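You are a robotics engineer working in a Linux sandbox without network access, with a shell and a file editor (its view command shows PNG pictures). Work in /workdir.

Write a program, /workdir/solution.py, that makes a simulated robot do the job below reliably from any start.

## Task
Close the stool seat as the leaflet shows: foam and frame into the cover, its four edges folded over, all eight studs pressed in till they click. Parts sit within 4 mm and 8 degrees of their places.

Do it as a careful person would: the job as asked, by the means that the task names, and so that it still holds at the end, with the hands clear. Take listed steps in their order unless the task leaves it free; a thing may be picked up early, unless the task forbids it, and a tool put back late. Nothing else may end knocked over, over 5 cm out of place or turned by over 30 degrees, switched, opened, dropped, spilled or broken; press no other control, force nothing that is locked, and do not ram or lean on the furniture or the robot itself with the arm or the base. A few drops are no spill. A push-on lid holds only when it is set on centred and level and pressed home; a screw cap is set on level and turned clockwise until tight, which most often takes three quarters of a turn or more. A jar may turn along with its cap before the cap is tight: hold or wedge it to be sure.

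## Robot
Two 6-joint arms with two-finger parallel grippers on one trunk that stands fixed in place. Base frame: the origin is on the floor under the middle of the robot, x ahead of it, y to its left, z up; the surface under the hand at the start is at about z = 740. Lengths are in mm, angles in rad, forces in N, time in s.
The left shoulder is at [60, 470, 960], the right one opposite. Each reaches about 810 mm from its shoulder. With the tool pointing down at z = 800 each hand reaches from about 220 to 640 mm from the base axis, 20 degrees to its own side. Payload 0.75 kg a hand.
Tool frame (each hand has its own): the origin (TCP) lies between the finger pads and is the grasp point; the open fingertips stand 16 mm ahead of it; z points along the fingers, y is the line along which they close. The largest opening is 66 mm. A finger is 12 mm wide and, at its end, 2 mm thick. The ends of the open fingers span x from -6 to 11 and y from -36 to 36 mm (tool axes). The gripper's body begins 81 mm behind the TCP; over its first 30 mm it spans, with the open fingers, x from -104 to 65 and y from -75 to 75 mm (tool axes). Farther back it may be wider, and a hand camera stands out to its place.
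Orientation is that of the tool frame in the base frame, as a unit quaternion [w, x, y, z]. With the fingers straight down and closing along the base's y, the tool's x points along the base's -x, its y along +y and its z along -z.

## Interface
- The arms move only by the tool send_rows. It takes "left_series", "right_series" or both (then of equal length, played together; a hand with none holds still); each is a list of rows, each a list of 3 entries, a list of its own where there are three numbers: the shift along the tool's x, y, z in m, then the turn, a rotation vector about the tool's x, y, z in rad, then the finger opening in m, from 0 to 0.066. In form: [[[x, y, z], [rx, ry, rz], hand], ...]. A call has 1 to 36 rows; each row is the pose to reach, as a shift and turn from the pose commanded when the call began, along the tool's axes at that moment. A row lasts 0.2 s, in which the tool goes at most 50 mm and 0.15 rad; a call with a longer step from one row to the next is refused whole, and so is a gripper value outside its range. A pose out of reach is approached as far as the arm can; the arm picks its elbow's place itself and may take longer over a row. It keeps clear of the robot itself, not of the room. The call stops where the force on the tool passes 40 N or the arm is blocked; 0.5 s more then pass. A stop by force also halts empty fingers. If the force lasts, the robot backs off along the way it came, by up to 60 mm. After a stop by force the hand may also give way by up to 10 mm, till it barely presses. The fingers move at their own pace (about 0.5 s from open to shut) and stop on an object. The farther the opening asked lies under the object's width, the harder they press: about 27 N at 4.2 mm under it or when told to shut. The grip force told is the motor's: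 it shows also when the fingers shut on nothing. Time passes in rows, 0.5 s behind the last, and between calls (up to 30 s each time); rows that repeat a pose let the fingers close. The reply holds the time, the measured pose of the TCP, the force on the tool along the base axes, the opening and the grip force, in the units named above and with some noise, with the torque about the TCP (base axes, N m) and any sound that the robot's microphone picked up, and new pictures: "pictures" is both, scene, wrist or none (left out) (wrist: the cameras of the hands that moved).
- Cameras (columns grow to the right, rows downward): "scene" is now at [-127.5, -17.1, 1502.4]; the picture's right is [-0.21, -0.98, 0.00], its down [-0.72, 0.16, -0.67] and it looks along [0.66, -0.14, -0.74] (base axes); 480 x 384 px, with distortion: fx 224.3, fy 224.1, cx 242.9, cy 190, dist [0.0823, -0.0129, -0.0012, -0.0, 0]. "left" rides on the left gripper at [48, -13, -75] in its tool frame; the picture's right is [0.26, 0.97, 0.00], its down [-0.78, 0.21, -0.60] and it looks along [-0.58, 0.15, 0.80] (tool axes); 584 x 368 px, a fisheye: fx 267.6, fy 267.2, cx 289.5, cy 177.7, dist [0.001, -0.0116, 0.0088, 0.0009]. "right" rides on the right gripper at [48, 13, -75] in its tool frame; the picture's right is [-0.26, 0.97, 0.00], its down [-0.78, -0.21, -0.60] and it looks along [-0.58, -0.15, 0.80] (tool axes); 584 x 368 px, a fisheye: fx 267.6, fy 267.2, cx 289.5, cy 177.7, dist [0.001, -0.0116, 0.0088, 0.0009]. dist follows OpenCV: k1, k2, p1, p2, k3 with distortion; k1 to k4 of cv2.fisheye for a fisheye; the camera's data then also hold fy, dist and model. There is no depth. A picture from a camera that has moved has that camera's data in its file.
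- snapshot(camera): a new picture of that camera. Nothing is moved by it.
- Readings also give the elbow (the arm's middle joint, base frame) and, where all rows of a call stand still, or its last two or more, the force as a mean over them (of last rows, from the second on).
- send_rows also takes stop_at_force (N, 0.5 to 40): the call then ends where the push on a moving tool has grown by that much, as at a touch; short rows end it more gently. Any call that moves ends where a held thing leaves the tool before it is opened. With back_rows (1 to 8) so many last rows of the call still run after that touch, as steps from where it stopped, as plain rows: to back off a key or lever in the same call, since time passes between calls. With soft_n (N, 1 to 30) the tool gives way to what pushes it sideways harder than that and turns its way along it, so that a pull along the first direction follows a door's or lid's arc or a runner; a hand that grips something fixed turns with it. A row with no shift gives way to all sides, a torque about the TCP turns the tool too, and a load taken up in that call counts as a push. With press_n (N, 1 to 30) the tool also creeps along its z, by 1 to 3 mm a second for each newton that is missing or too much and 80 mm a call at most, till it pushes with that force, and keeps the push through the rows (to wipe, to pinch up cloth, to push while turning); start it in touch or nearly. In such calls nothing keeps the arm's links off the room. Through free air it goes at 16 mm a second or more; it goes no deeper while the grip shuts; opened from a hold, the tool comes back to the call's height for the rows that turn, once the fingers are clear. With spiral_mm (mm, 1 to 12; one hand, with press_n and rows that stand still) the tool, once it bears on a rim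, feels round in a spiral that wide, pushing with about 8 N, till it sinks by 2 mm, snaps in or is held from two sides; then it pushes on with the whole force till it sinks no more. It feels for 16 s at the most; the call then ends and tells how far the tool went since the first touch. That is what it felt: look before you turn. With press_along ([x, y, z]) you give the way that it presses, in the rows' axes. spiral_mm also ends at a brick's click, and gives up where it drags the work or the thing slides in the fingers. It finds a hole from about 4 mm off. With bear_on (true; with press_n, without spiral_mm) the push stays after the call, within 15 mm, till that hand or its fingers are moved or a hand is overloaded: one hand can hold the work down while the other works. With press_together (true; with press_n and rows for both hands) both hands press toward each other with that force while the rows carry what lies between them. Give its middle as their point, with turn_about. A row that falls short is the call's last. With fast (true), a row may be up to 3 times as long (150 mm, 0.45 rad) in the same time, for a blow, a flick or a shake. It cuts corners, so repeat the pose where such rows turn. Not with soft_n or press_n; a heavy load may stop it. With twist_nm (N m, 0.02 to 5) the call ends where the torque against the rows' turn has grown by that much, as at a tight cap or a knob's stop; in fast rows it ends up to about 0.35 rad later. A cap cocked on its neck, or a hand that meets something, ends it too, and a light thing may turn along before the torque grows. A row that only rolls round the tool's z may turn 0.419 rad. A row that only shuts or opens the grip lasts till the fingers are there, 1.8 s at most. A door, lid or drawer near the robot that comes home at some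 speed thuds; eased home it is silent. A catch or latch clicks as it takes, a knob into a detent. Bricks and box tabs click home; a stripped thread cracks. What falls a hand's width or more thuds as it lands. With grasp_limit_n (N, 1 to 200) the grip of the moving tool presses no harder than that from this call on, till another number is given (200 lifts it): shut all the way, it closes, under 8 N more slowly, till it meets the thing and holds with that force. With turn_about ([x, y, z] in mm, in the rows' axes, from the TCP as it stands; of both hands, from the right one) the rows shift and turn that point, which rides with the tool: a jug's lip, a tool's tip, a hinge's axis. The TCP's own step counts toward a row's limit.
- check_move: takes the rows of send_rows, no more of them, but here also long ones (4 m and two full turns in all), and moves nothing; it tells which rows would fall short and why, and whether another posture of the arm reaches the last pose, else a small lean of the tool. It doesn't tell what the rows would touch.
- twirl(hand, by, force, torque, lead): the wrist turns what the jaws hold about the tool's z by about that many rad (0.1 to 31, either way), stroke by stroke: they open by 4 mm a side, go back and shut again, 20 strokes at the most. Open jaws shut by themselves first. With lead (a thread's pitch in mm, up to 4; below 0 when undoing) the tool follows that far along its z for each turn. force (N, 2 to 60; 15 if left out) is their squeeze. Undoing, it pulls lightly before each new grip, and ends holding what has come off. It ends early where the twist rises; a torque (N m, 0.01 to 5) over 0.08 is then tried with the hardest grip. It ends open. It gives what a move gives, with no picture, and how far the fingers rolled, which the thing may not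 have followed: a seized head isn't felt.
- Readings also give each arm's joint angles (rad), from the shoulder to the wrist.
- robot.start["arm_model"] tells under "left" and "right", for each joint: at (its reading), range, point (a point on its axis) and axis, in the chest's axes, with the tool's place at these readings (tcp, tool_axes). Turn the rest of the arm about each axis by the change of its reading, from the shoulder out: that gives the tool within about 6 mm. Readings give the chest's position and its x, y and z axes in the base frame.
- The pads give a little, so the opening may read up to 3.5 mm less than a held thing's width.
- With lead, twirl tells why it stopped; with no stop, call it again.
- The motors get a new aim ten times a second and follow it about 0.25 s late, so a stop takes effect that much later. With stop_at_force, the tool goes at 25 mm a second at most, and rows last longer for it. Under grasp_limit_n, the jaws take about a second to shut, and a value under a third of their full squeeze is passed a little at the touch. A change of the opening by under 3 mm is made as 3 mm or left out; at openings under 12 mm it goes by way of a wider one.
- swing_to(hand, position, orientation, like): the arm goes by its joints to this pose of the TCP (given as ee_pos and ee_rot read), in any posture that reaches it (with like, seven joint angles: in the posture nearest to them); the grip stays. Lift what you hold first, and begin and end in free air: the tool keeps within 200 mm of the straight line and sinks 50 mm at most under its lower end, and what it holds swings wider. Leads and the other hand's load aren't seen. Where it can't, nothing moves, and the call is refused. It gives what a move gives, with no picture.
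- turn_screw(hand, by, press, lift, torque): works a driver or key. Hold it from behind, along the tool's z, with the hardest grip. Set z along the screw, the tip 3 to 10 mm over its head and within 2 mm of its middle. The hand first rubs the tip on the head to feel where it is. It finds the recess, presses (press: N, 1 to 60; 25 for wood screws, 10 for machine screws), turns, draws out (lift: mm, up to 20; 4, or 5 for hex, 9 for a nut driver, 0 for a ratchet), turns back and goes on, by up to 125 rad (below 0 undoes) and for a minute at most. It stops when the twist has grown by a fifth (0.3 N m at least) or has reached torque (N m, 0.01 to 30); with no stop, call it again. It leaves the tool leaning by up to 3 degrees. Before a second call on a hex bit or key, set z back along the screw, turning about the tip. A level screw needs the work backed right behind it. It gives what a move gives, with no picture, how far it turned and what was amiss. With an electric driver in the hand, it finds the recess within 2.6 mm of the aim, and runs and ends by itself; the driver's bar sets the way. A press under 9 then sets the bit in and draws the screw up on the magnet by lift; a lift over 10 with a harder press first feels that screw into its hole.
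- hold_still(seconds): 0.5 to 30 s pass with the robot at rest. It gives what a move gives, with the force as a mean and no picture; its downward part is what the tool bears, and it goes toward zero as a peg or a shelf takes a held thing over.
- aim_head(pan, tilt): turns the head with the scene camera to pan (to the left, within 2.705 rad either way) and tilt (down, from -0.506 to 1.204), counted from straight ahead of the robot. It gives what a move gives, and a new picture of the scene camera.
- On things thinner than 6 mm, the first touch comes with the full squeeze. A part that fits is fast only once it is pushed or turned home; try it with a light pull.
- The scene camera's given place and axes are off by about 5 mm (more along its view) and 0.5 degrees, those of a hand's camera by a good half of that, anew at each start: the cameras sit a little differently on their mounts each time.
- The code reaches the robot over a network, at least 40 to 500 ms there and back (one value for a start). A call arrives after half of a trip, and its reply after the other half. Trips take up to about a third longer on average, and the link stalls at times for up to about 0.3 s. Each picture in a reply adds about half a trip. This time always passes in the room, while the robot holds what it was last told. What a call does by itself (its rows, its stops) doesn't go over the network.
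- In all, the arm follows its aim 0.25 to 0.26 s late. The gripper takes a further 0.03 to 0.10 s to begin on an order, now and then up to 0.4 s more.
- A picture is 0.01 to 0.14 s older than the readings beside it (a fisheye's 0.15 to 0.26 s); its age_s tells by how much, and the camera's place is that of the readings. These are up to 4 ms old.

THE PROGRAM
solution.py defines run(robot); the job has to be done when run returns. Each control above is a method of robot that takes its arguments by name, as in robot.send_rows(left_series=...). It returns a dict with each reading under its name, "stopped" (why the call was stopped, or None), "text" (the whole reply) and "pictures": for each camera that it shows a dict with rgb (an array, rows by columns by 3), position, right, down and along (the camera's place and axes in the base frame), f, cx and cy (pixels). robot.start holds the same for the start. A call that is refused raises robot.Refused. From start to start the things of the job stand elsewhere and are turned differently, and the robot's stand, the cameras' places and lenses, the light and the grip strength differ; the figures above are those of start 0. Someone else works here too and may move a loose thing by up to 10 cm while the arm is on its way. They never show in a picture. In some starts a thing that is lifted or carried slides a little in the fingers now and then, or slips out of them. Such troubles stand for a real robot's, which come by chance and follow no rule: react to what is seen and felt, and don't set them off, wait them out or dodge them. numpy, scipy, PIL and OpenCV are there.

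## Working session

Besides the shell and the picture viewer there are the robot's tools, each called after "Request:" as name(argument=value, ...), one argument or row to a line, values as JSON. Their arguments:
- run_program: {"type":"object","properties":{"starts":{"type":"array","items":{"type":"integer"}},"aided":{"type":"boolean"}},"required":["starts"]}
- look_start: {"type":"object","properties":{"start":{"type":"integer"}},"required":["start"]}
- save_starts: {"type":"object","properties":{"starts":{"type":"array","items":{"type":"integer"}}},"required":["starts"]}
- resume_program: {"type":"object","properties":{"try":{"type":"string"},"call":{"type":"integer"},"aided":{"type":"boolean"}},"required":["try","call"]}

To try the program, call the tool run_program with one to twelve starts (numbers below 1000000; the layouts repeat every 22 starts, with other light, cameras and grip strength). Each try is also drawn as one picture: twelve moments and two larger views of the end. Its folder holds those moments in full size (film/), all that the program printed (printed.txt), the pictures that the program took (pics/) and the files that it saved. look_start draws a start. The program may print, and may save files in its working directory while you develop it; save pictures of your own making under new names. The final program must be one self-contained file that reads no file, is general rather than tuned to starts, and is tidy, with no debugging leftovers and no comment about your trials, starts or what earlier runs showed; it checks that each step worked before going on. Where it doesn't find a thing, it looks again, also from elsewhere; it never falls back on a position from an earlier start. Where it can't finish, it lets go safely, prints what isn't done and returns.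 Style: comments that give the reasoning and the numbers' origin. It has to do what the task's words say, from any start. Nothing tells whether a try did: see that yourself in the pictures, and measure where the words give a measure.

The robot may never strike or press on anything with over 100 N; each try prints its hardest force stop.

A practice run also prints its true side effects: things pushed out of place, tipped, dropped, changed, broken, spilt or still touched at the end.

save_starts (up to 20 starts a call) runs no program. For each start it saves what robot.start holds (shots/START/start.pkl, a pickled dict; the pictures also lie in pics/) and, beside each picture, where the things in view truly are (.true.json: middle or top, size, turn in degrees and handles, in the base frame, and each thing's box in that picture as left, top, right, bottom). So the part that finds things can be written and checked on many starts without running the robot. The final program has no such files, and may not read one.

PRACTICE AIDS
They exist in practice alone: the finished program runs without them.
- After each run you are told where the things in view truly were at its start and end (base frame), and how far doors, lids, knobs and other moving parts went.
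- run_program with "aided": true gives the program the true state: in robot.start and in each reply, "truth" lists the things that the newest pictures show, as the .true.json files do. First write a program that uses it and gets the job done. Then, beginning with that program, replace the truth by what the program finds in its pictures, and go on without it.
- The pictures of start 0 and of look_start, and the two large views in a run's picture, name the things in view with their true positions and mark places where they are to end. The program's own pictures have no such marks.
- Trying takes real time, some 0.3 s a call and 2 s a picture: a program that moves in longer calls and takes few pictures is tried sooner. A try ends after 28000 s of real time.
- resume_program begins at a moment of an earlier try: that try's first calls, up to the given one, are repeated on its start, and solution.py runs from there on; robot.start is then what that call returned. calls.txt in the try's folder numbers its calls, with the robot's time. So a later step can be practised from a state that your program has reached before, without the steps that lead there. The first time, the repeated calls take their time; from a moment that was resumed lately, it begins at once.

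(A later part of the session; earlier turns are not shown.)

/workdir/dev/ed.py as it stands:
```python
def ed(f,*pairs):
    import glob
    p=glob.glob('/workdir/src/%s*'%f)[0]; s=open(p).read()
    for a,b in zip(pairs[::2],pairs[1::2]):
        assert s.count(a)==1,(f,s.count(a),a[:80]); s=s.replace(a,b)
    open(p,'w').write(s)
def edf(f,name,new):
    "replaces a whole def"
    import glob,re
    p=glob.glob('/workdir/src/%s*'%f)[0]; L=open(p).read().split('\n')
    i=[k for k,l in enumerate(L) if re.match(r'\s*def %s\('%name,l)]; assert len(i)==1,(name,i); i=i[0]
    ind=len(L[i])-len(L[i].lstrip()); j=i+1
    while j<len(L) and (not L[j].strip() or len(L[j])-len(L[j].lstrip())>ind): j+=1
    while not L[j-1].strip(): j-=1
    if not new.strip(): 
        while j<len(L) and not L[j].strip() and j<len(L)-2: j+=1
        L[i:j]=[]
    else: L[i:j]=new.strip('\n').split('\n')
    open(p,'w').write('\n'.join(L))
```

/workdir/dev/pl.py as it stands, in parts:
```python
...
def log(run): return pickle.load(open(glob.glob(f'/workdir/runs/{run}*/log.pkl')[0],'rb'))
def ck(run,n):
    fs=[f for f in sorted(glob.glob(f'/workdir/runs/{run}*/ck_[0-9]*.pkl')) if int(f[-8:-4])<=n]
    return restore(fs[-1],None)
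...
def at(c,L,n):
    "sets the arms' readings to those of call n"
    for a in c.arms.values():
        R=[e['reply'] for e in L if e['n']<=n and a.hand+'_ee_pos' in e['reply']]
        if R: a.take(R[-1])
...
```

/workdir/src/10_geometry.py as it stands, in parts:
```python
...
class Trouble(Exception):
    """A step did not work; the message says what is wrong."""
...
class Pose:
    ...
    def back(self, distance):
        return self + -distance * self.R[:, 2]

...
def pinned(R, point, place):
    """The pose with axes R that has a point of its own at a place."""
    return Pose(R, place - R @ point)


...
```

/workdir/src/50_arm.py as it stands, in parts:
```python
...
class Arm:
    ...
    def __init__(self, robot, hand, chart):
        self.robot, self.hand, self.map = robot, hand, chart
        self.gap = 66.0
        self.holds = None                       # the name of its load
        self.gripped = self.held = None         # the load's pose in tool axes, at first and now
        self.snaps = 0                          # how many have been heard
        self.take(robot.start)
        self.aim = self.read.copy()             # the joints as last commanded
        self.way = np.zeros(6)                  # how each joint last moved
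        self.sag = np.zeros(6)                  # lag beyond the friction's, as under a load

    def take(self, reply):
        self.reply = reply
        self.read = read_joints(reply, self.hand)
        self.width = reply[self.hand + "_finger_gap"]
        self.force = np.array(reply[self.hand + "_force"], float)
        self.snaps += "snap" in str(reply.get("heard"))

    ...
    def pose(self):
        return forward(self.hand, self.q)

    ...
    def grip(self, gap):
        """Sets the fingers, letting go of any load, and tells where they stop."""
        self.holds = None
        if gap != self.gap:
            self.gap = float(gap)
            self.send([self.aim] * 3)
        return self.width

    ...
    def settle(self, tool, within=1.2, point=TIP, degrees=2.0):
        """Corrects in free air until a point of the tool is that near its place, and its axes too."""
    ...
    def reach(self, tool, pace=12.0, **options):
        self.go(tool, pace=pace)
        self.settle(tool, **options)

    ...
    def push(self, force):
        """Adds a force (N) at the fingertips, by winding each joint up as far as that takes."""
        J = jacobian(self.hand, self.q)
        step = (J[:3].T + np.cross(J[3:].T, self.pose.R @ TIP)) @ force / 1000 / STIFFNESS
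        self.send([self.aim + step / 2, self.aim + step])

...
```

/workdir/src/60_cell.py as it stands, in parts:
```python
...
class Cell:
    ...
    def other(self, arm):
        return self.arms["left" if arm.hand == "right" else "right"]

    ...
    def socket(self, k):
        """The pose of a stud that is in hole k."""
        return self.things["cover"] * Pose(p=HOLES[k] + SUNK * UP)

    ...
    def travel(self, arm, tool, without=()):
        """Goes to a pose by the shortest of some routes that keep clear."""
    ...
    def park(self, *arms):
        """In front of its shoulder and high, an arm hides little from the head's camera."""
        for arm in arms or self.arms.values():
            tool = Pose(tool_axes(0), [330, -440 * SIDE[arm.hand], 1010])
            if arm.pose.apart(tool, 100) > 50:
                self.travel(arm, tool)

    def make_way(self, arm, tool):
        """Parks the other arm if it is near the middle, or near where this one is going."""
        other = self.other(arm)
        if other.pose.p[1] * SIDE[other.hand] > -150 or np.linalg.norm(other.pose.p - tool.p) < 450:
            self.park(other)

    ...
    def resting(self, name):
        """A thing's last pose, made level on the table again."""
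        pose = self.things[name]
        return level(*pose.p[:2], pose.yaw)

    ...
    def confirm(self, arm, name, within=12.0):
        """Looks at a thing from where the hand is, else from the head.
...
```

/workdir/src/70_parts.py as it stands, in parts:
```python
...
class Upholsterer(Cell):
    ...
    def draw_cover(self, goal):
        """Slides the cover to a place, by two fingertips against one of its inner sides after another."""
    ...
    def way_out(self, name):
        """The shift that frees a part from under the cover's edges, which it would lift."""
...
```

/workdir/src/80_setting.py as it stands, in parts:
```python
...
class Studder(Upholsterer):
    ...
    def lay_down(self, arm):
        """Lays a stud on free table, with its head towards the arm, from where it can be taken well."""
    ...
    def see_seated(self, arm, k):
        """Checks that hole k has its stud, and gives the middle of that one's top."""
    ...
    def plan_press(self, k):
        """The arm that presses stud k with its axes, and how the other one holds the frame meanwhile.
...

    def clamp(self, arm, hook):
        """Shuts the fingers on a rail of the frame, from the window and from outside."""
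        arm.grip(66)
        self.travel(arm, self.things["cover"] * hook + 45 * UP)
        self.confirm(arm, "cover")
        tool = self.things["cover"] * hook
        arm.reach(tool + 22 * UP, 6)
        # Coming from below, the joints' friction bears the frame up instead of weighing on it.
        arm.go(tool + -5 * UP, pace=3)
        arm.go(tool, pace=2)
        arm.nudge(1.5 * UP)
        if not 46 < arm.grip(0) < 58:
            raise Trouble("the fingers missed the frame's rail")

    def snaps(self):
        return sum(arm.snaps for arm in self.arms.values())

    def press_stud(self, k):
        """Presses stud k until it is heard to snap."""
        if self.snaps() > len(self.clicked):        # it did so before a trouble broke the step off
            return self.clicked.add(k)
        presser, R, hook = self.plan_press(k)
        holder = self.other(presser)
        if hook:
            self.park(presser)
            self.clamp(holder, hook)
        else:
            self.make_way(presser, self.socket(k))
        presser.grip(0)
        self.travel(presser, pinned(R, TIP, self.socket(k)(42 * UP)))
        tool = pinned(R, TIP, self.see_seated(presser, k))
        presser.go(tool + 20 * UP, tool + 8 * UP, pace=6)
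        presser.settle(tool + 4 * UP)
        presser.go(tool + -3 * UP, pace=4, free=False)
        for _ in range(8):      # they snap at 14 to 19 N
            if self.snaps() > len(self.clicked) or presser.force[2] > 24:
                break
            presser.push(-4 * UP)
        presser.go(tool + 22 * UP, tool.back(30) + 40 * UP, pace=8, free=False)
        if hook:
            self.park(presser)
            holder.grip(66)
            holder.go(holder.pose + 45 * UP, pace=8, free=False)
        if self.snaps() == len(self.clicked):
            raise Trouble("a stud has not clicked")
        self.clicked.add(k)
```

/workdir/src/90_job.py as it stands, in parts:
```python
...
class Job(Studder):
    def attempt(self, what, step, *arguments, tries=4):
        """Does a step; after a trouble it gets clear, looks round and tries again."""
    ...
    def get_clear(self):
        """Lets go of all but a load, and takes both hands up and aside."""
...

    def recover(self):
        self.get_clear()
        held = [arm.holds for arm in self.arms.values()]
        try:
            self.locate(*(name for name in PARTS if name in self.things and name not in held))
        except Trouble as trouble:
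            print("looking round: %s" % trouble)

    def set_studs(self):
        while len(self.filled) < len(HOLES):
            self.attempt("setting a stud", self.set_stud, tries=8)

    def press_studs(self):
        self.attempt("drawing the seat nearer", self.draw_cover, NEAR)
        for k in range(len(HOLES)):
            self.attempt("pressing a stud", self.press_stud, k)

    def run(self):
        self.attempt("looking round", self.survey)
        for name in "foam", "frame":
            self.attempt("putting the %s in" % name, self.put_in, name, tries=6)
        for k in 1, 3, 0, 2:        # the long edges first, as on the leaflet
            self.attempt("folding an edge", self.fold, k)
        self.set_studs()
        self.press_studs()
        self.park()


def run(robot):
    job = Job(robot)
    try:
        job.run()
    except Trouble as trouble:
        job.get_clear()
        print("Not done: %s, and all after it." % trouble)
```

View /workdir/runs/054_start3/film.png

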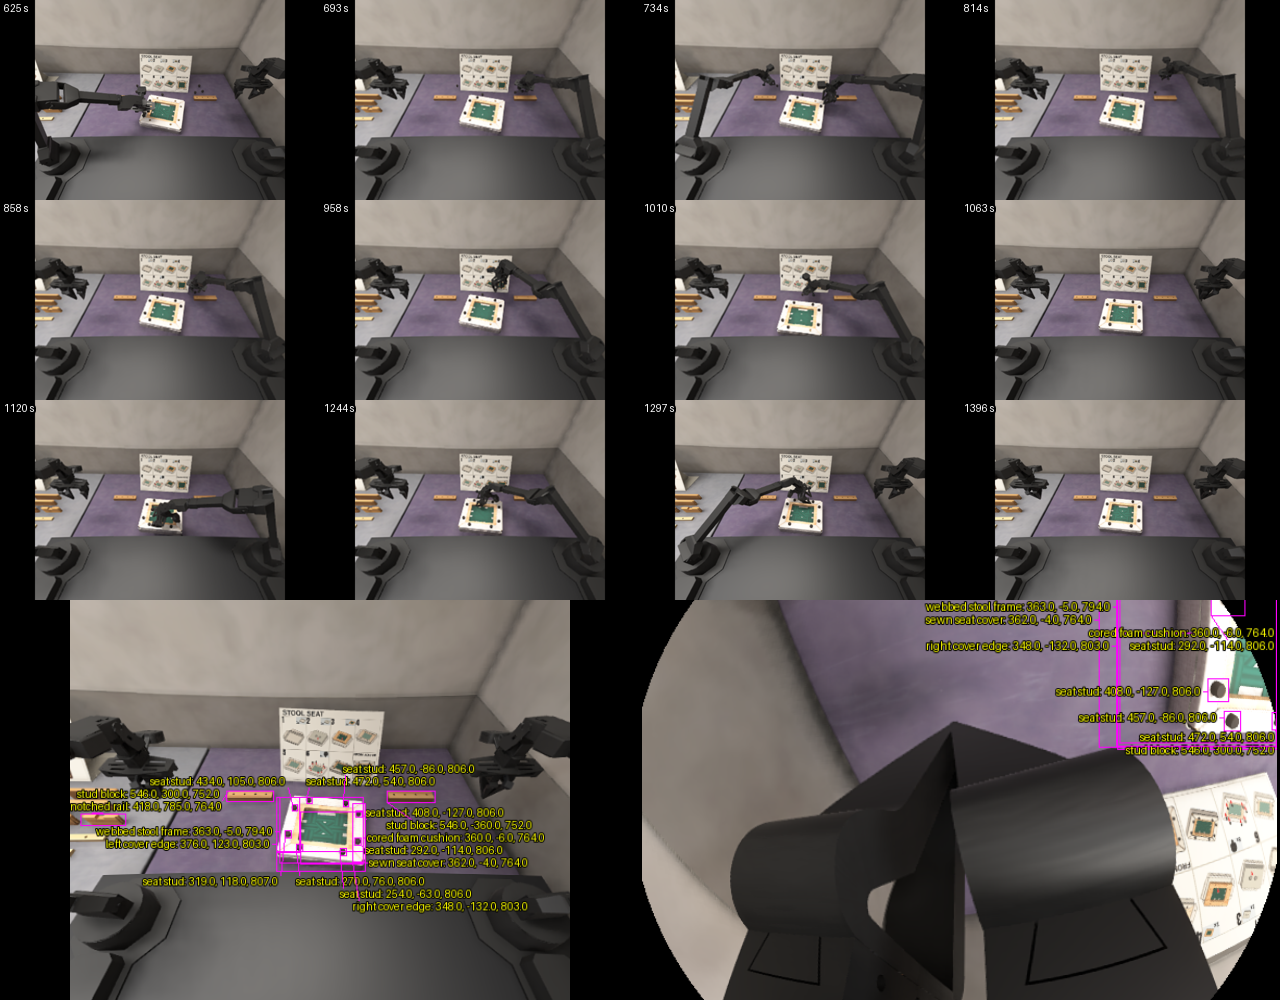

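```bash
cd /workdir/dev; cat > t3.py <<'E'
from pl import *
L=log('054'); c=ck('054',660)
for e in L:
    if 664<e['n']<686 or 593<e['n']<607:
        at(c,L,e['n']); r=e['reply']; print(e['n'],e['tag'],[k[0] for k in e['args'] if 'series' in k],'L',c.arms['left'].pose(TIP),c.arms['left'].force,'R',c.arms['right'].pose(TIP),c.arms['right'].force,r.get('heard'))
print([e['reply']['text'] for e in L if e['n']==681][0][:1500])
E
python3 t3.py
```

```text
594 press_stud/clamp/grip ['r'] L [324.32 439.18 995.36] [ 1.3  0.3 -0.6] R [265.9   59.93 800.54] [ 1.4  3.4 -7.7] None
595 press_stud/grip ['l'] L [324.23 439.18 995.35] [ 2.5 -0.3  0.9] R [266.    59.93 800.75] [ 1.6  2.7 -7.7] None
596 press_stud ['l'] L [264.58  74.71 859.47] [-7.   8.   2.5] R [265.91  60.25 801.44] [ 0.7  2.8 -6.7] None
597 press_stud/see_seated ['l'] L [265.37  73.4  859.93] [-3.1  5.8  2.3] R [265.9   60.23 801.58] [ 1.6  2.8 -7.2] None
598 press_stud ['l'] L [269.33  78.   831.02] [ 2.  -2.   4.4] R [266.04  60.23 801.87] [ 1.   1.8 -6.8] None
599 press_stud ['l'] L [268.35  78.88 827.21] [-0.1  2.1  4.7] R [266.14  60.24 801.97] [ 0.6  1.5 -7. ] None
600 press_stud ['l'] L [268.05  78.84 827.03] [-3.9  6.3  4.2] R [266.04  60.23 801.87] [ 0.4  2.7 -8.2] None
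601 press_stud ['l'] L [269.43  75.53 825.85] [ 2.4  2.5 11.5] R [266.26  59.41 801.34] [  1.1   0.4 -10.6] None
602 press_stud/push ['l'] L [269.26  75.5  824.84] [ 1.1 -0.2 13. ] R [266.15  58.98 800.74] [ -1.1   1.3 -12.3] None
603 press_stud/push ['l'] L [268.62  75.68 823.27] [ 1.9 -1.8 12.8] R [265.65  58.9  800.19] [ 1.4  2.1 -7. ] snap
604 press_stud ['l'] L [273.25  95.83 885.54] [-1.1 -0.4 -6.2] R [265.99  58.96 800.64] [-0.7 -0.5 -8.2] None
605 press_stud ['l'] L [325.36 440.26 994.45] [ 8.3 -1.1  0.1] R [266.51  59.32 801.73] [ 1.3  0.3 -7.2] None
606 press_stud/grip ['r'] L [325.09 440.45 994.44] [ 7.2 -1.4 -0.7] R [267.    61.04 803.88] [-0.3  2.3 -5.2] None
665 press_stud/clamp [] L [451.29 -71.72 838.04] [-13.8  15.1   2.4] R [ 326.43 -442.27  995.58] [ 5.6  1.4 -0.9] None
666 press_stud/clamp ['l'] L [456.87 -73.27 815.05] [ 1.1 -0.8  2.7] R [ 326.12 -442.5   995.67] [ 5.9  0.7 -0.7] None
667 press_stud/clamp ['l'] L [458.84 -74.11 819.72] [-5.7  4.4 -4.5] R [ 326.02 -442.5   995.67] [ 4.   1.4 -0.4] None
668 press_stud/clamp ['l'] L [458.86 -73.8  817.57] [ 4.2 -4.4  3.5] R [ 325.92 -442.6   995.48] [ 5.1  1.1 -1.1] None
669 press_stud/clamp ['l'] L [458.25 -75.31 790.96] [-0.3  0.6  5.8] R [ 325.73 -442.69  995.59] [ 5.   1.2 -0.8] None
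670 press_stud/clamp ['l'] L [457.61 -74.2  796.94] [ 17.6 -17.4  -6.4] R [ 325.64 -442.69  995.59] [ 4.6  1.8 -1. ] None
671 press_stud/clamp ['l'] L [456.8  -73.53 796.77] [ 7.  -7.4 -5.5] R [ 325.55 -442.7   995.68] [ 4.   1.3 -0.3] None
672 press_stud/clamp/grip ['l'] L [455.82 -72.93 796.82] [10.6 -9.8 -7.4] R [ 325.43 -442.79  995.88] [ 3.1 -0.3  0.1] None
673 press_stud/grip ['r'] L [455.83 -72.84 796.81] [ 9.2 -8.5 -7. ] R [ 325.45 -443.14  995.89] [ 4.2 -0.7  0.5] None
674 press_stud ['r'] L [455.84 -72.6  797.02] [ 6.4 -7.  -6.7] R [459.67 -89.47 856.15] [-8.8 -6.   1.5] None
675 press_stud/see_seated ['r'] L [455.84 -72.6  797.02] [ 5.2 -6.6 -6.4] R [459.96 -89.04 856.13] [-7.  -6.   1.6] None
676 press_stud ['r'] L [455.75 -72.51 797.2 ] [ 5.3 -5.3 -6.9] R [455.93 -85.84 827.78] [ 1.9 -0.2  2.9] None
677 press_stud ['r'] L [455.83 -72.48 797.24] [ 4.5 -5.5 -7. ] R [455.72 -86.41 825.58] [-9.7 -5.8  3.3] None
678 press_stud ['r'] L [456.7  -71.49 796.73] [ 4.3 -5.2 -7.1] R [457.49 -84.41 824.61] [ 1.9  0.5 10.2] None
679 press_stud/push ['r'] L [456.7  -71.4  796.72] [ 5.  -4.4 -8. ] R [457.49 -84.73 824.12] [ 0.3 -0.8 12.3] None
680 press_stud/push ['r'] L [456.7  -71.4  796.72] [ 5.  -5.  -6.4] R [457.06 -84.62 823.3 ] [ 2.3  1.5 16.2] snap
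681 press_stud ['r'] L [456.51 -71.61 797.01] [ 2.7 -3.7 -5.6] R [ 454.54 -104.29  886.63] [ 8.5  7.  -3.8] pop
682 press_stud ['r'] L [456.6  -71.6  797.51] [ 3.  -3.3 -5.9] R [ 326.86 -441.06  995.05] [8.5 0.8 0.9] None
683 press_stud/grip ['l'] L [456.7  -72.9  800.64] [-1.8  2.5 -3. ] R [ 326.51 -441.17  994.87] [8.1 1.6 0.3] snap
684 press_stud ['l'] L [456.62 -72.74 844.67] [-3.2  2.6 -6.1] R [ 325.72 -441.28  994.77] [ 7.3  0.2 -1.2] None
685 press_stud ['l'] L [328.47 438.53 994.35] [ 9.7 -0.7  1.6] R [ 324.89 -441.81  994.97] [ 5.7  1.6 -1.2] None
time_s: 1330.6
left_ee_pos: [461.9, -53.7, 808.8]
left_ee_rot: [-0.25, -0.647, 0.694, -0.192]
left_force: [2.7, -3.7, -5.6]
left_wrist_torque: [0.07, 0.04, 0.14]
left_finger_gap: 52.9
left_grasp_force: 24.9
left_joint angles: [0.766, 1.101, 0.0, 0.717, 0.62, 1.019, 2.014]
left_elbow: [272.0, 266.0, 1042.9]
right_ee_pos: [456.8, -112.9, 905.4]
right_ee_rot: [0.236, -0.64, 0.701, 0.207]
right_force: [8.5, 7.0, -3.8]
right_wrist_torque: [0.07, -0.17, -0.19]
right_finger_gap: 0.0
right_grasp_force: 19.1
right_joint angles: [0.557, 0.456, 0.0, 1.592, 0.709, 0.799, -1.353]
right_elbow: [217.2, -372.1, 1203.0]
right joints allow a turn about the tool's z of: [4.363, -1.571]
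chest position: [0.3, 0.0, 959.9]
chest axes: [[1.0, 0.0, -0.0001], [0.0, 1.0, 0.0], [0.0001, 0.0, 1.0]]
head pan, tilt: [0.0, 0.848]
heard: pop
```

```bash
cd /workdir/dev; cat > e.py <<'E'
from ed import *
ed('50_','''        self.snaps += "snap" in str(reply.get("heard"))''','''        heard = str(reply.get("heard"))
        self.snaps += heard.count("snap") - heard.count("pop")''',
'''# how many have been heard''','''# studs heard to snap in, less those heard to pop out''')
edf('80_','clamp','''
    def clamp(self, arm, hook):
        """Shuts the fingers on a rail of the frame, from the window and from outside.

        The edge cannot bend below level, so the frame is raised a little against it."""
        arm.grip(66)
        self.travel(arm, self.things["cover"] * hook + 45 * UP)
        self.confirm(arm, "cover")
        tool = self.things["cover"] * hook
        arm.reach(tool + 22 * UP, 6, within=2)
        arm.go(tool, pace=4)
        if not 46 < arm.grip(0) < 58:
            raise Trouble("the fingers missed the frame's rail")
        arm.settle(arm.pose + 3.5 * UP)
''')
edf('80_','press_stud','''
    def press_stud(self, k):
        """Presses stud k until it is heard to snap, or harder than that takes."""
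        presser, R, hook = self.plan_press(k)
        holder = self.other(presser)
        if hook:
            self.park(presser)
            self.clamp(holder, hook)
        else:
            self.make_way(presser, self.socket(k))
        presser.grip(0)
        self.travel(presser, pinned(R, TIP, self.socket(k)(42 * UP)))
        tool, before = pinned(R, TIP, self.see_seated(presser, k)), self.snaps()
        presser.go(tool + 20 * UP, tool + 9 * UP, pace=6)
        presser.settle(tool + 5 * UP)
        presser.go(tool + -3 * UP, pace=4, free=False)
        for _ in range(8):      # they snap at 14 to 19 N
            if self.snaps() > before or presser.force[2] > 24:
                break
            presser.push(-4 * UP)
        if self.snaps() > before:
            self.clicked.add(k)
        presser.go(tool + 22 * UP, tool.back(30) + 40 * UP, pace=8, free=False)
        if hook:
            self.park(presser)
            holder.grip(66)
            holder.go(holder.pose + 45 * UP, pace=8, free=False)
''')
edf('90_','press_studs','''
    def press_studs(self):
        """Those that have not snapped are pressed again; after a pop, all in turn."""
        presses = [0] * len(HOLES)
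        while self.snaps() < len(HOLES) or 0 in presses:
            k = min(range(len(HOLES)), key=lambda k: presses[k] + 1.5 * (k in self.clicked))
            if presses[k] > 3:
                raise Trouble("pressing all studs home")
            presses[k] += 1
            self.attempt("pressing a stud", self.press_home, k)

    def press_home(self, k):
        self.set_studs()        # one may have been found missing
        self.draw_cover(NEAR)
        self.press_stud(k)
''')
ed('90_','''    def recover(self):''','''    def put_back(self, arm):
        """Sets a load down: a stud on free table, a part where it was taken."""
        if arm.holds == "stud":
            self.lay_down(arm)
        elif arm.holds:
            name = arm.holds
            tool = self.resting(name) * ~arm.held + self.way_out(name)
            self.travel(arm, tool + 100 * UP)
            arm.go(tool + 15 * UP)
            arm.go(tool, pace=4, free=False)
            arm.grip(GRIP_GAPS[name])
            arm.go(tool.back(60), pace=8, free=False)

    def give_up(self):
        self.get_clear()
        for arm in self.arms.values():
            try:
                self.put_back(arm)
            except (Trouble, self.robot.Refused) as trouble:
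                print("setting the %s down: %s" % (arm.holds, trouble))
        self.get_clear()

    def recover(self):''','''        job.get_clear()
        print("Not done''','''        job.give_up()
        print("Not done''')
E
python3 e.py
cat > exp.py <<'E'
def experiment(robot):
    c=Job(robot); robot.cell=c
    try: c.run()
    except Trouble as e:
        c.give_up(); print('NOT DONE',e)
    print('snaps',c.snaps(),'clicked',c.clicked)
E
python3 -c "import runner"
```

```text
(no output)
```

Request:
run_program(
  starts=[0,1],
  aided=true,
)

```text
start 0: the program ran to its end; ended at 1733 s after 772 calls; force stops 0; side effects: none; picture: runs/055_start0/film.png
truly, at the start (base frame, mm): sewn seat cover middle [382.0, -153.0, 764.0], turned -88.0 degrees; cored foam cushion middle [388.0, 230.0, 760.0], turned 6.0 degrees; webbed stool frame middle [395.0, -487.0, 750.0], turned -13.0 degrees; seat stud middle [641.0, 48.0, 754.0], turned -8.0 degrees; seat stud middle [533.0, 244.0, 754.0], turned 105.0 degrees; seat stud middle [635.0, 194.0, 754.0], turned 98.0 degrees; seat stud middle [711.0, 295.0, 754.0], turned 6.0 degrees; seat stud middle [688.0, -388.0, 754.0], turned 44.0 degrees; seat stud middle [622.0, -252.0, 754.0], turned 161.0 degrees; seat stud middle [735.0, -474.0, 754.0], turned -68.0 degrees; seat stud middle [643.0, -310.0, 754.0], turned 178.0 degrees; notched rail middle [468.0, 685.0, 764.0], turned -90.0 degrees; right cover edge middle [389.0, -313.0, 790.0], turned to 132.0 degrees (shut 0.0, open 140.0); long cleat middle [403.0, 772.0, 746.0], turned -90.0 degrees; back cover edge middle [527.0, -147.0, 790.0], turned to 132.0 degrees (shut 0.0, open 140.0); front cover edge middle [236.0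, -159.0, 790.0], turned to 132.0 degrees (shut 0.0, open 140.0)
truly, at the end (base frame, mm): sewn seat cover middle [369.0, 2.0, 764.0], turned -89.0 degrees; cored foam cushion middle [371.0, 1.0, 764.0], turned -89.0 degrees; webbed stool frame middle [368.0, 2.0, 794.0], turned 91.0 degrees; seat stud middle [424.0, 120.0, 807.0], turned -57.0 degrees; seat stud middle [441.0, 461.0, 750.0], turned 170.0 degrees; seat stud middle [469.0, 73.0, 807.0], turned 85.0 degrees; seat stud middle [308.0, 119.0, 807.0], turned -107.0 degrees; seat stud middle [311.0, -115.0, 807.0], turned 17.0 degrees; seat stud middle [427.0, -114.0, 807.0], turned -175.0 degrees; seat stud middle [266.0, -69.0, 807.0], turned 44.0 degrees; seat stud middle [470.0, -67.0, 807.0], turned -123.0 degrees; left cover edge middle [368.0, 130.0, 803.0], turned to -0.0 degrees (shut 0.0, open 140.0); stud block middle [596.0, -460.0, 752.0], turned -90.0 degrees; notched rail middle [468.0, 685.0, 764.0], turned -90.0 degrees; right cover edge middle [370.0, -126.0, 803.0], turned to -0.0 degrees (shut 0.0, open 140.0); long cleat middle [403.0, 772.0, 746.0], turned -90.0 degrees
truly, parts that move: right cover edge turns from 0 (shut) to 140 (open) degrees: 132 at the start, -0 to 132.8 on the way, -0 at the end; back cover edge turns from 0 (shut) to 140 (open) degrees: 132 at the start, -0 to 132.6 on the way, -0 at the end; front cover edge turns from 0 (shut) to 140 (open) degrees: 132 at the start, -0 to 132.4 on the way, -0 at the end; left cover edge turns from 0 (shut) to 140 (open) degrees: 132 at the start, -0 to 132.8 on the way, -0 at the end
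putting the foam in: the left arm was stopped: stopped in row 6 (left hand): the arm was blocked; the commanded pose is now the measured one
setting a stud: a stud is not where it was
setting a stud: a stud is not where it was
setting a stud: no loose stud is to be seen
setting a stud: no loose stud is to be seen
setting a stud: no loose stud is to be seen
setting a stud: no loose stud is to be seen
setting a stud: a stud is not where it was
setting a stud: a stud is not where it was
NOT DONE setting a stud
snaps 0 clicked set()
calls 772 pics 214 real 1478 s cpu 96

start 1: the program ran to its end; ended at 863 s after 401 calls; force stops 0; side effects: none; picture: runs/055_start1/film.png
truly, at the start (base frame, mm): sewn seat cover middle [418.0, -10.0, 764.0], turned -86.0 degrees; cored foam cushion middle [391.0, 292.0, 760.0], turned -1.0 degrees; webbed stool frame middle [410.0, -327.0, 750.0], turned -2.0 degrees; seat stud middle [640.0, 139.0, 754.0], turned 67.0 degrees; seat stud middle [564.0, 260.0, 754.0], turned -17.0 degrees; seat stud middle [698.0, -532.0, 754.0], turned -106.0 degrees; seat stud middle [580.0, -196.0, 754.0], turned -95.0 degrees; seat stud middle [713.0, -410.0, 754.0], turned 43.0 degrees; left cover edge middle [408.0, 151.0, 790.0], turned to 132.0 degrees (shut 0.0, open 140.0); front cover edge middle [273.0, -19.0, 790.0], turned to 132.0 degrees (shut 0.0, open 140.0); right cover edge middle [428.0, -170.0, 790.0], turned to 132.0 degrees (shut 0.0, open 140.0); back cover edge middle [564.0, -1.0, 790.0], turned to 132.0 degrees (shut 0.0, open 140.0); stud block middle [596.0, -360.0, 752.0], turned -90.0 degrees; stud block middle [596.0, 300.0, 752.0], turned -90.0 degrees
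truly, at the end (base frame, mm): sewn seat cover middle [366.0, 4.0, 764.0], turned -90.0 degrees; cored foam cushion middle [368.0, 3.0, 764.0], turned -90.0 degrees; webbed stool frame middle [366.0, 5.0, 794.0], turned -90.0 degrees; seat stud middle [468.0, 75.0, 809.0], turned 101.0 degrees; seat stud middle [666.0, 335.0, 754.0], turned 110.0 degrees; seat stud middle [424.0, 122.0, 807.0], turned 103.0 degrees; seat stud middle [564.0, 260.0, 754.0], turned -17.0 degrees; seat stud middle [424.0, -112.0, 807.0], turned 6.0 degrees; seat stud middle [580.0, -196.0, 754.0], turned -95.0 degrees; seat stud middle [468.0, -65.0, 809.0], turned 100.0 degrees; right cover edge middle [366.0, -124.0, 803.0], turned to -0.0 degrees (shut 0.0, open 140.0); stud block middle [596.0, -360.0, 752.0], turned -90.0 degrees; left cover edge middle [366.0, 132.0, 803.0], turned to -0.0 degrees (shut 0.0, open 140.0); stud block middle [596.0, 300.0, 752.0], turned -90.0 degrees; notched rail middle [468.0, 785.0, 764.0], turned -90.0 degrees
truly, parts that move: left cover edge turns from 0 (shut) to 140 (open) degrees: 132 at the start, -0 to 132.6 on the way, -0 at the end; front cover edge turns from 0 (shut) to 140 (open) degrees: 132 at the start, -0 to 132.3 on the way, -0 at the end; right cover edge turns from 0 (shut) to 140 (open) degrees: 132 at the start, -0 to 132.7 on the way, -0 at the end; back cover edge turns from 0 (shut) to 140 (open) degrees: 132 at the start, -0 to 132.5 on the way, 5.6 at the end
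setting a stud: a stud is harder to get at than it seemed
setting a stud: no grip takes a stud
setting a stud: no grip takes a stud
setting a stud: no grip takes a stud
setting a stud: no grip takes a stud
setting a stud: no grip takes a stud
setting a stud: no grip takes a stud
setting a stud: no grip takes a stud
setting a stud: no grip takes a stud
NOT DONE setting a stud
snaps 0 clicked set()
calls 401 pics 100 real 761 s cpu 43
```

```bash
cd /workdir; cut -c1-200 runs/055_start0/trace.txt | grep -v "checkpoint\|sight -> block" | awk '$1<250' | grep -v "fit ->" | head -90
```

```text
   0 survey
   1   grip -> right 66 65.9 at [ 422.73 -249.29  982.12] F[ 0.5  0.6 -0.7]
   3   grip -> left 66 65.9 at [367.21 653.03 924.03] F[-0.9  0.2 -0.1]
   6   locate -> cover(376.5 -154.2 740.4 y92.6 t0.0)T(382 -153 764 y-88 t0) foam(383.7 229.1 739.8 y6.2 t0.0)T(388 230 760 y6 t0) frame(392.3 -491.1 740.5 y167.8 t0.0)T(395 -487 750 y-13 t0) leaflet(
   6   see_room -> wall -726 leaflet(695.3 -109.3 739.9 y5.5 t0.0) block left(591.3 198.5 740.0 y90.2 t0.0) block right(592.4 -459.1 740.0 y90.3 t0.0)
   7   locate -> cover(376.5 -154.1 740.4 y92.6 t0.0)T(382 -153 764 y-88 t0) foam(383.7 229.1 739.8 y6.2 t0.0)T(388 230 760 y6 t0) frame(392.2 -491.4 740.6 y167.6 t0.0)T(395 -487 750 y-13 t0)
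   7   calibrate right .
  25   locate -> cover(382.1 -149.5 740.1 y92.6 t0.0)T(382 -153 764 y-88 t0) foam(389.5 233.2 739.9 y6.4 t0.0)T(388 230 760 y6 t0) frame(397.8 -484.0 740.1 y167.6 t0.0)T(395 -487 750 y-13 t0)
  25   calibrate right .
  43   locate -> cover(381.3 -148.2 740.1 y92.6 t0.0)T(382 -153 764 y-88 t0) foam(388.7 234.5 739.9 y6.3 t0.0)T(388 230 760 y6 t0) frame(396.9 -482.7 740.0 y167.7 t0.0)T(395 -487 750 y-13 t0)
  43   calibrate left .
  61   locate -> cover(380.6 -149.0 740.1 y92.6 t0.0)T(382 -153 764 y-88 t0) foam(387.9 233.7 739.9 y6.4 t0.0)T(388 230 760 y6 t0) frame(396.2 -483.4 740.0 y167.7 t0.0)T(395 -487 750 y-13 t0)
  62   locate -> cover(380.6 -149.0 740.1 y92.6 t0.0)T(382 -153 764 y-88 t0) foam(387.9 233.7 739.9 y6.4 t0.0)T(388 230 760 y6 t0) frame(396.2 -483.4 740.0 y167.7 t0.0)T(395 -487 750 y-13 t0) leaflet(
  62   see_room -> wall -714 leaflet(698.7 -103.0 739.9 y5.2 t0.0) block left(596.3 204.2 740.0 y90.1 t0.0) block right(595.0 -452.2 740.0 y90.0 t0.0)
  62   sweep 8 6
  62     grip -> left 66 65.9 at [325.92 439.46 993.06] F[-0.1  1.8 -6.8]
  64     note_studs -> 1 known; (706 301 760 t0 p2)
  64     grip -> right 66 65.9 at [ 328.79 -439.61  995.47] F[8.9 1.5 3. ]
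  66     note_studs -> 4 known; (645 -306 764 t0 p0) (691 -381 762 t0 p9) (737 -469 763 t1 p7)
  66     grip -> right 66 65.9 at [ 692.74 -527.23  849.76] F[-6.2  0.5  1.8]
  69     note_studs -> 5 known; (624 -246 761 t2 p7)
  69     grip -> right 66 65.9 at [ 546.87 -108.85  852.34] F[11.8  9.3 -3.2]
  71     note_studs -> 5 known; (736 -468 763 t1 p7) (646 -304 761 t1 p8)
  71     grip -> left 66 65.9 at [329.8  439.16 997.17] F[ 9.6 -1.6  2.9]
  73     note_studs -> 8 known; (647 45 753 t63 p0) (631 196 761 t0 p0) ?(604 192 779 t0 p0)
  73     grip -> right 66 65.9 at [ 566.03 -440.51  866.54] F[11.7  2.8 -4. ]
  76     note_studs -> 8 known; 
  76 put_in foam
  76   take_part foam
  77     locate -> foam(387.9 233.7 739.9 y6.4 t0.0)T(388 230 760 y6 t0) cover(380.6 -149.0 740.1 y92.6 t0.0)T(382 -153 764 y-88 t0)
  77     draw_cover [403.   0. 740.]
  77       grip -> right 66 65.9 at [ 551.46 -608.7   878.51] F[-12.8   2.   -0.9]
  79       sight -> cover NoneT(382 -153 764 y-88 t0)
  80       sight -> cover n183/205 s0.89 (380.5 -148.9 740.1 y92.6 t0.0)T(382 -153 764 y-88 t0)
  86       locate -> cover(378.7 -88.1 740.2 y90.0 t0.0)T(380 -92 764 y-90 t0)
  86       grip -> right 66 65.9 at [377.27  30.93 831.62] F[-1.7 -1.3 -6.2]
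  88       sight -> cover NoneT(380 -92 764 y-90 t0)
  89       sight -> cover n211/231 s0.91 (378.7 -88.2 740.2 y90.0 t0.0)T(380 -92 764 y-90 t0)
  96       locate -> cover(404.5 -87.7 740.2 y89.9 t0.0)T(406 -92 764 y-90 t0)
  98     grip -> left 48 48.0 at [326.14 441.59 996.33] F[1.  0.3 0.4]
 100     sight -> foam n124/234 s1.00 (386.3 231.5 740.7 y6.3 t0.4)T(388 230 760 y6 t0)
 102     sight -> foam n94/234 s1.00 (386.1 231.4 740.7 y6.3 t0.4)T(388 230 760 y6 t0)
 105     grip -> left 0 25.8 at [385.29 238.29 761.38] F[-4.   1.6  5. ]
 107   draw_cover [403.   0. 740.]
 108     grip -> right 66 65.9 at [ 329.32 -438.46  996.17] F[10.8  1.7  2.1]
 110     sight -> cover NoneT(406 -92 764 y-90 t0)
 111     sight -> cover n183/203 s0.90 (404.6 -87.8 740.2 y89.9 t0.0)T(406 -92 764 y-90 t0)
 119     locate -> cover(405.1 -33.8 740.1 y90.1 t0.0)T(407 -37 764 y-90 t0)
 119     grip -> right 66 65.9 at [406.    86.69 833.81] F[ 0.  -0.2 -6.5]
 121     sight -> cover n76/274 s0.99 (405.7 -32.6 737.7 y90.1 t0.7)T(407 -37 764 y-90 t0)
 134     locate -> cover(405.5 2.7 740.1 y89.9 t0.0)T(408 -1 764 y-90 t0)
 136   !! heard None stopped stopped in row 6 (left hand): the arm was blocked; the commanded pose is now the measured one put_in
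 136 TROUBLE in put_in the left arm was stopped: stopped in row 6 (left hand): the arm was blocked; the commanded pose is now the measured one
 136 recover
 143   locate -> cover(405.4 2.6 740.3 y89.9 t0.0)T(408 -1 764 y-90 t0) frame(396.2 -483.1 740.1 y167.6 t0.0)T(395 -487 750 y-13 t0)
 143 put_in foam
 144   watch right foam
 144     grip -> right 66 65.9 at [ 327.31 -440.22  995.55] F[10.6  1.   2.9]
 146     sight -> cover n131/177 s0.98 (406.7 3.3 739.0 y90.0 t0.2)T(408 -1 764 y-90 t0)
 146   see_load -> n62/68 s0.91 (400.9 4.0 838.1 y-90.4 t5.3)T(405 -1 858 y-92 t3) rel(0.8 5.5 99.1 y179.6 t5.4) F[-8.2 15.5 -0.8]
 154     sight -> cover n153/199 s0.99 (405.8 2.6 739.0 y90.0 t0.1)T(408 -1 764 y-90 t0)
 154   see_load -> n59/70 s0.84 (405.2 3.0 818.5 y-90.2 t1.1)T(408 0 836 y-91 t3) rel(0.2 0.5 79.5 y179.8 t1.0) F[ 1.8 -3.3  3.2]
 159     sight -> cover n163/208 s1.00 (405.9 2.6 738.9 y90.0 t0.3)T(408 -1 764 y-90 t0)
 159   see_load -> n57/68 s0.84 (406.3 2.5 796.1 y-89.9 t0.6)T(409 0 814 y-91 t2) rel(-0.4 -0.5 57.2 y-179.9 t0.4) F[  9.1 -16.9  -4.7]
 161     sight -> cover n176/226 s0.98 (406.9 2.8 738.8 y89.9 t0.2)T(408 -1 764 y-90 t0)
 161   see_load -> n59/66 s0.89 (408.2 0.7 745.5 y-90.2 t0.3)T(410 -2 764 y-91 t0) rel(-2.2 -1.3 6.7 y179.8 t0.3) F[-8.8 17.2  5.7]
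 163   grip -> left 48 47.7 at [417.31  -2.61 764.26] F[ 3.1 -5.   2.4]
 165 put_in frame
 165   take_part frame
 166     locate -> frame(396.2 -483.1 740.1 y167.6 t0.0)T(395 -487 750 y-13 t0) cover(406.1 2.7 740.2 y89.8 t0.0)T(408 -1 764 y-90 t0)
 166     grip -> right 66 65.9 at [ 328.57 -439.55  993.17] F[10.2  1.2  3.1]
 168     sight -> frame n171/334 s0.99 (397.5 -483.4 740.2 y167.5 t0.3)T(395 -487 750 y-13 t0)
 173     sight -> frame n137/334 s1.00 (397.1 -483.4 739.7 y167.4 t0.4)T(395 -487 750 y-13 t0)
 176     grip -> right 0 49.4 at [ 418.39 -390.18  747.55] F[ 6.4  1.9 10.2]
 179   watch left frame
 180     grip -> left 66 65.8 at [323.24 441.81 996.72] F[ 1.2 -1.9 -1.5]
 182     sight -> cover n105/170 s0.98 (406.2 4.6 738.4 y89.7 t0.6)T(408 -1 764 y-90 t0)
 182   see_load -> n245/289 s0.93 (401.2 3.0 833.6 y-90.3 t1.9)T(403 -2 844 y90 t1) rel(-1.6 5.9 95.2 y180.0 t1.4) F[ -8.9 -16.6  -5.1]
 189     sight -> cover n156/212 s0.97 (406.7 5.0 738.5 y89.8 t0.4)T(408 -1 764 y-90 t0)
 189   see_load -> n214/290 s0.79 (406.2 4.1 816.1 y-90.5 t0.4)T(408 -2 826 y89 t0) rel(-0.6 0.9 77.6 y179.7 t0.0) F[-2.1 -5.4 -6.8]
 192     sight -> cover n179/227 s0.99 (407.0 5.2 738.6 y89.8 t0.4)T(408 -1 764 y-90 t0)
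 192   see_load -> n256/288 s0.96 (406.7 4.3 794.6 y-90.3 t0.4)T(408 -1 805 y90 t0) rel(-0.7 0.7 56.0 y179.9 t0.0) F[-3.7 -4.  -2.4]
 194     sight -> cover n178/227 s0.99 (407.1 5.2 738.3 y89.8 t0.4)T(408 -1 764 y-90 t0)
 194   see_load -> n250/290 s0.94 (407.2 4.6 781.6 y-90.4 t0.4)T(408 -1 792 y89 t0) rel(-0.4 0.1 43.2 y179.8 t0.4) F[1.2 3.4 0.5]
 196   grip -> right 60 60.3 at [313.73   2.17 789.75] F[ -5.2 -13.7   1. ]
 198 fold 1
 198   draw_cover [403.   0. 740.]
 199     grip -> right 66 65.9 at [ 325.69 -441.18  999.33] F[9.6 0.1 2.9]
 201     sight -> cover n248/374 s0.97 (406.6 2.8 740.6 y89.9 t0.1)T(407 -1 764 y-90 t0)
 201   inspect -> set() seat(0.4 0.0 44.0 y-0.2 t0.0)T(407 -1 794 y89 t0)T(409 -3 764 y-91 t0)[('right', 132.5), ('back ', 132.4), ('front', 132.4), ('left ', 132.5)]
```

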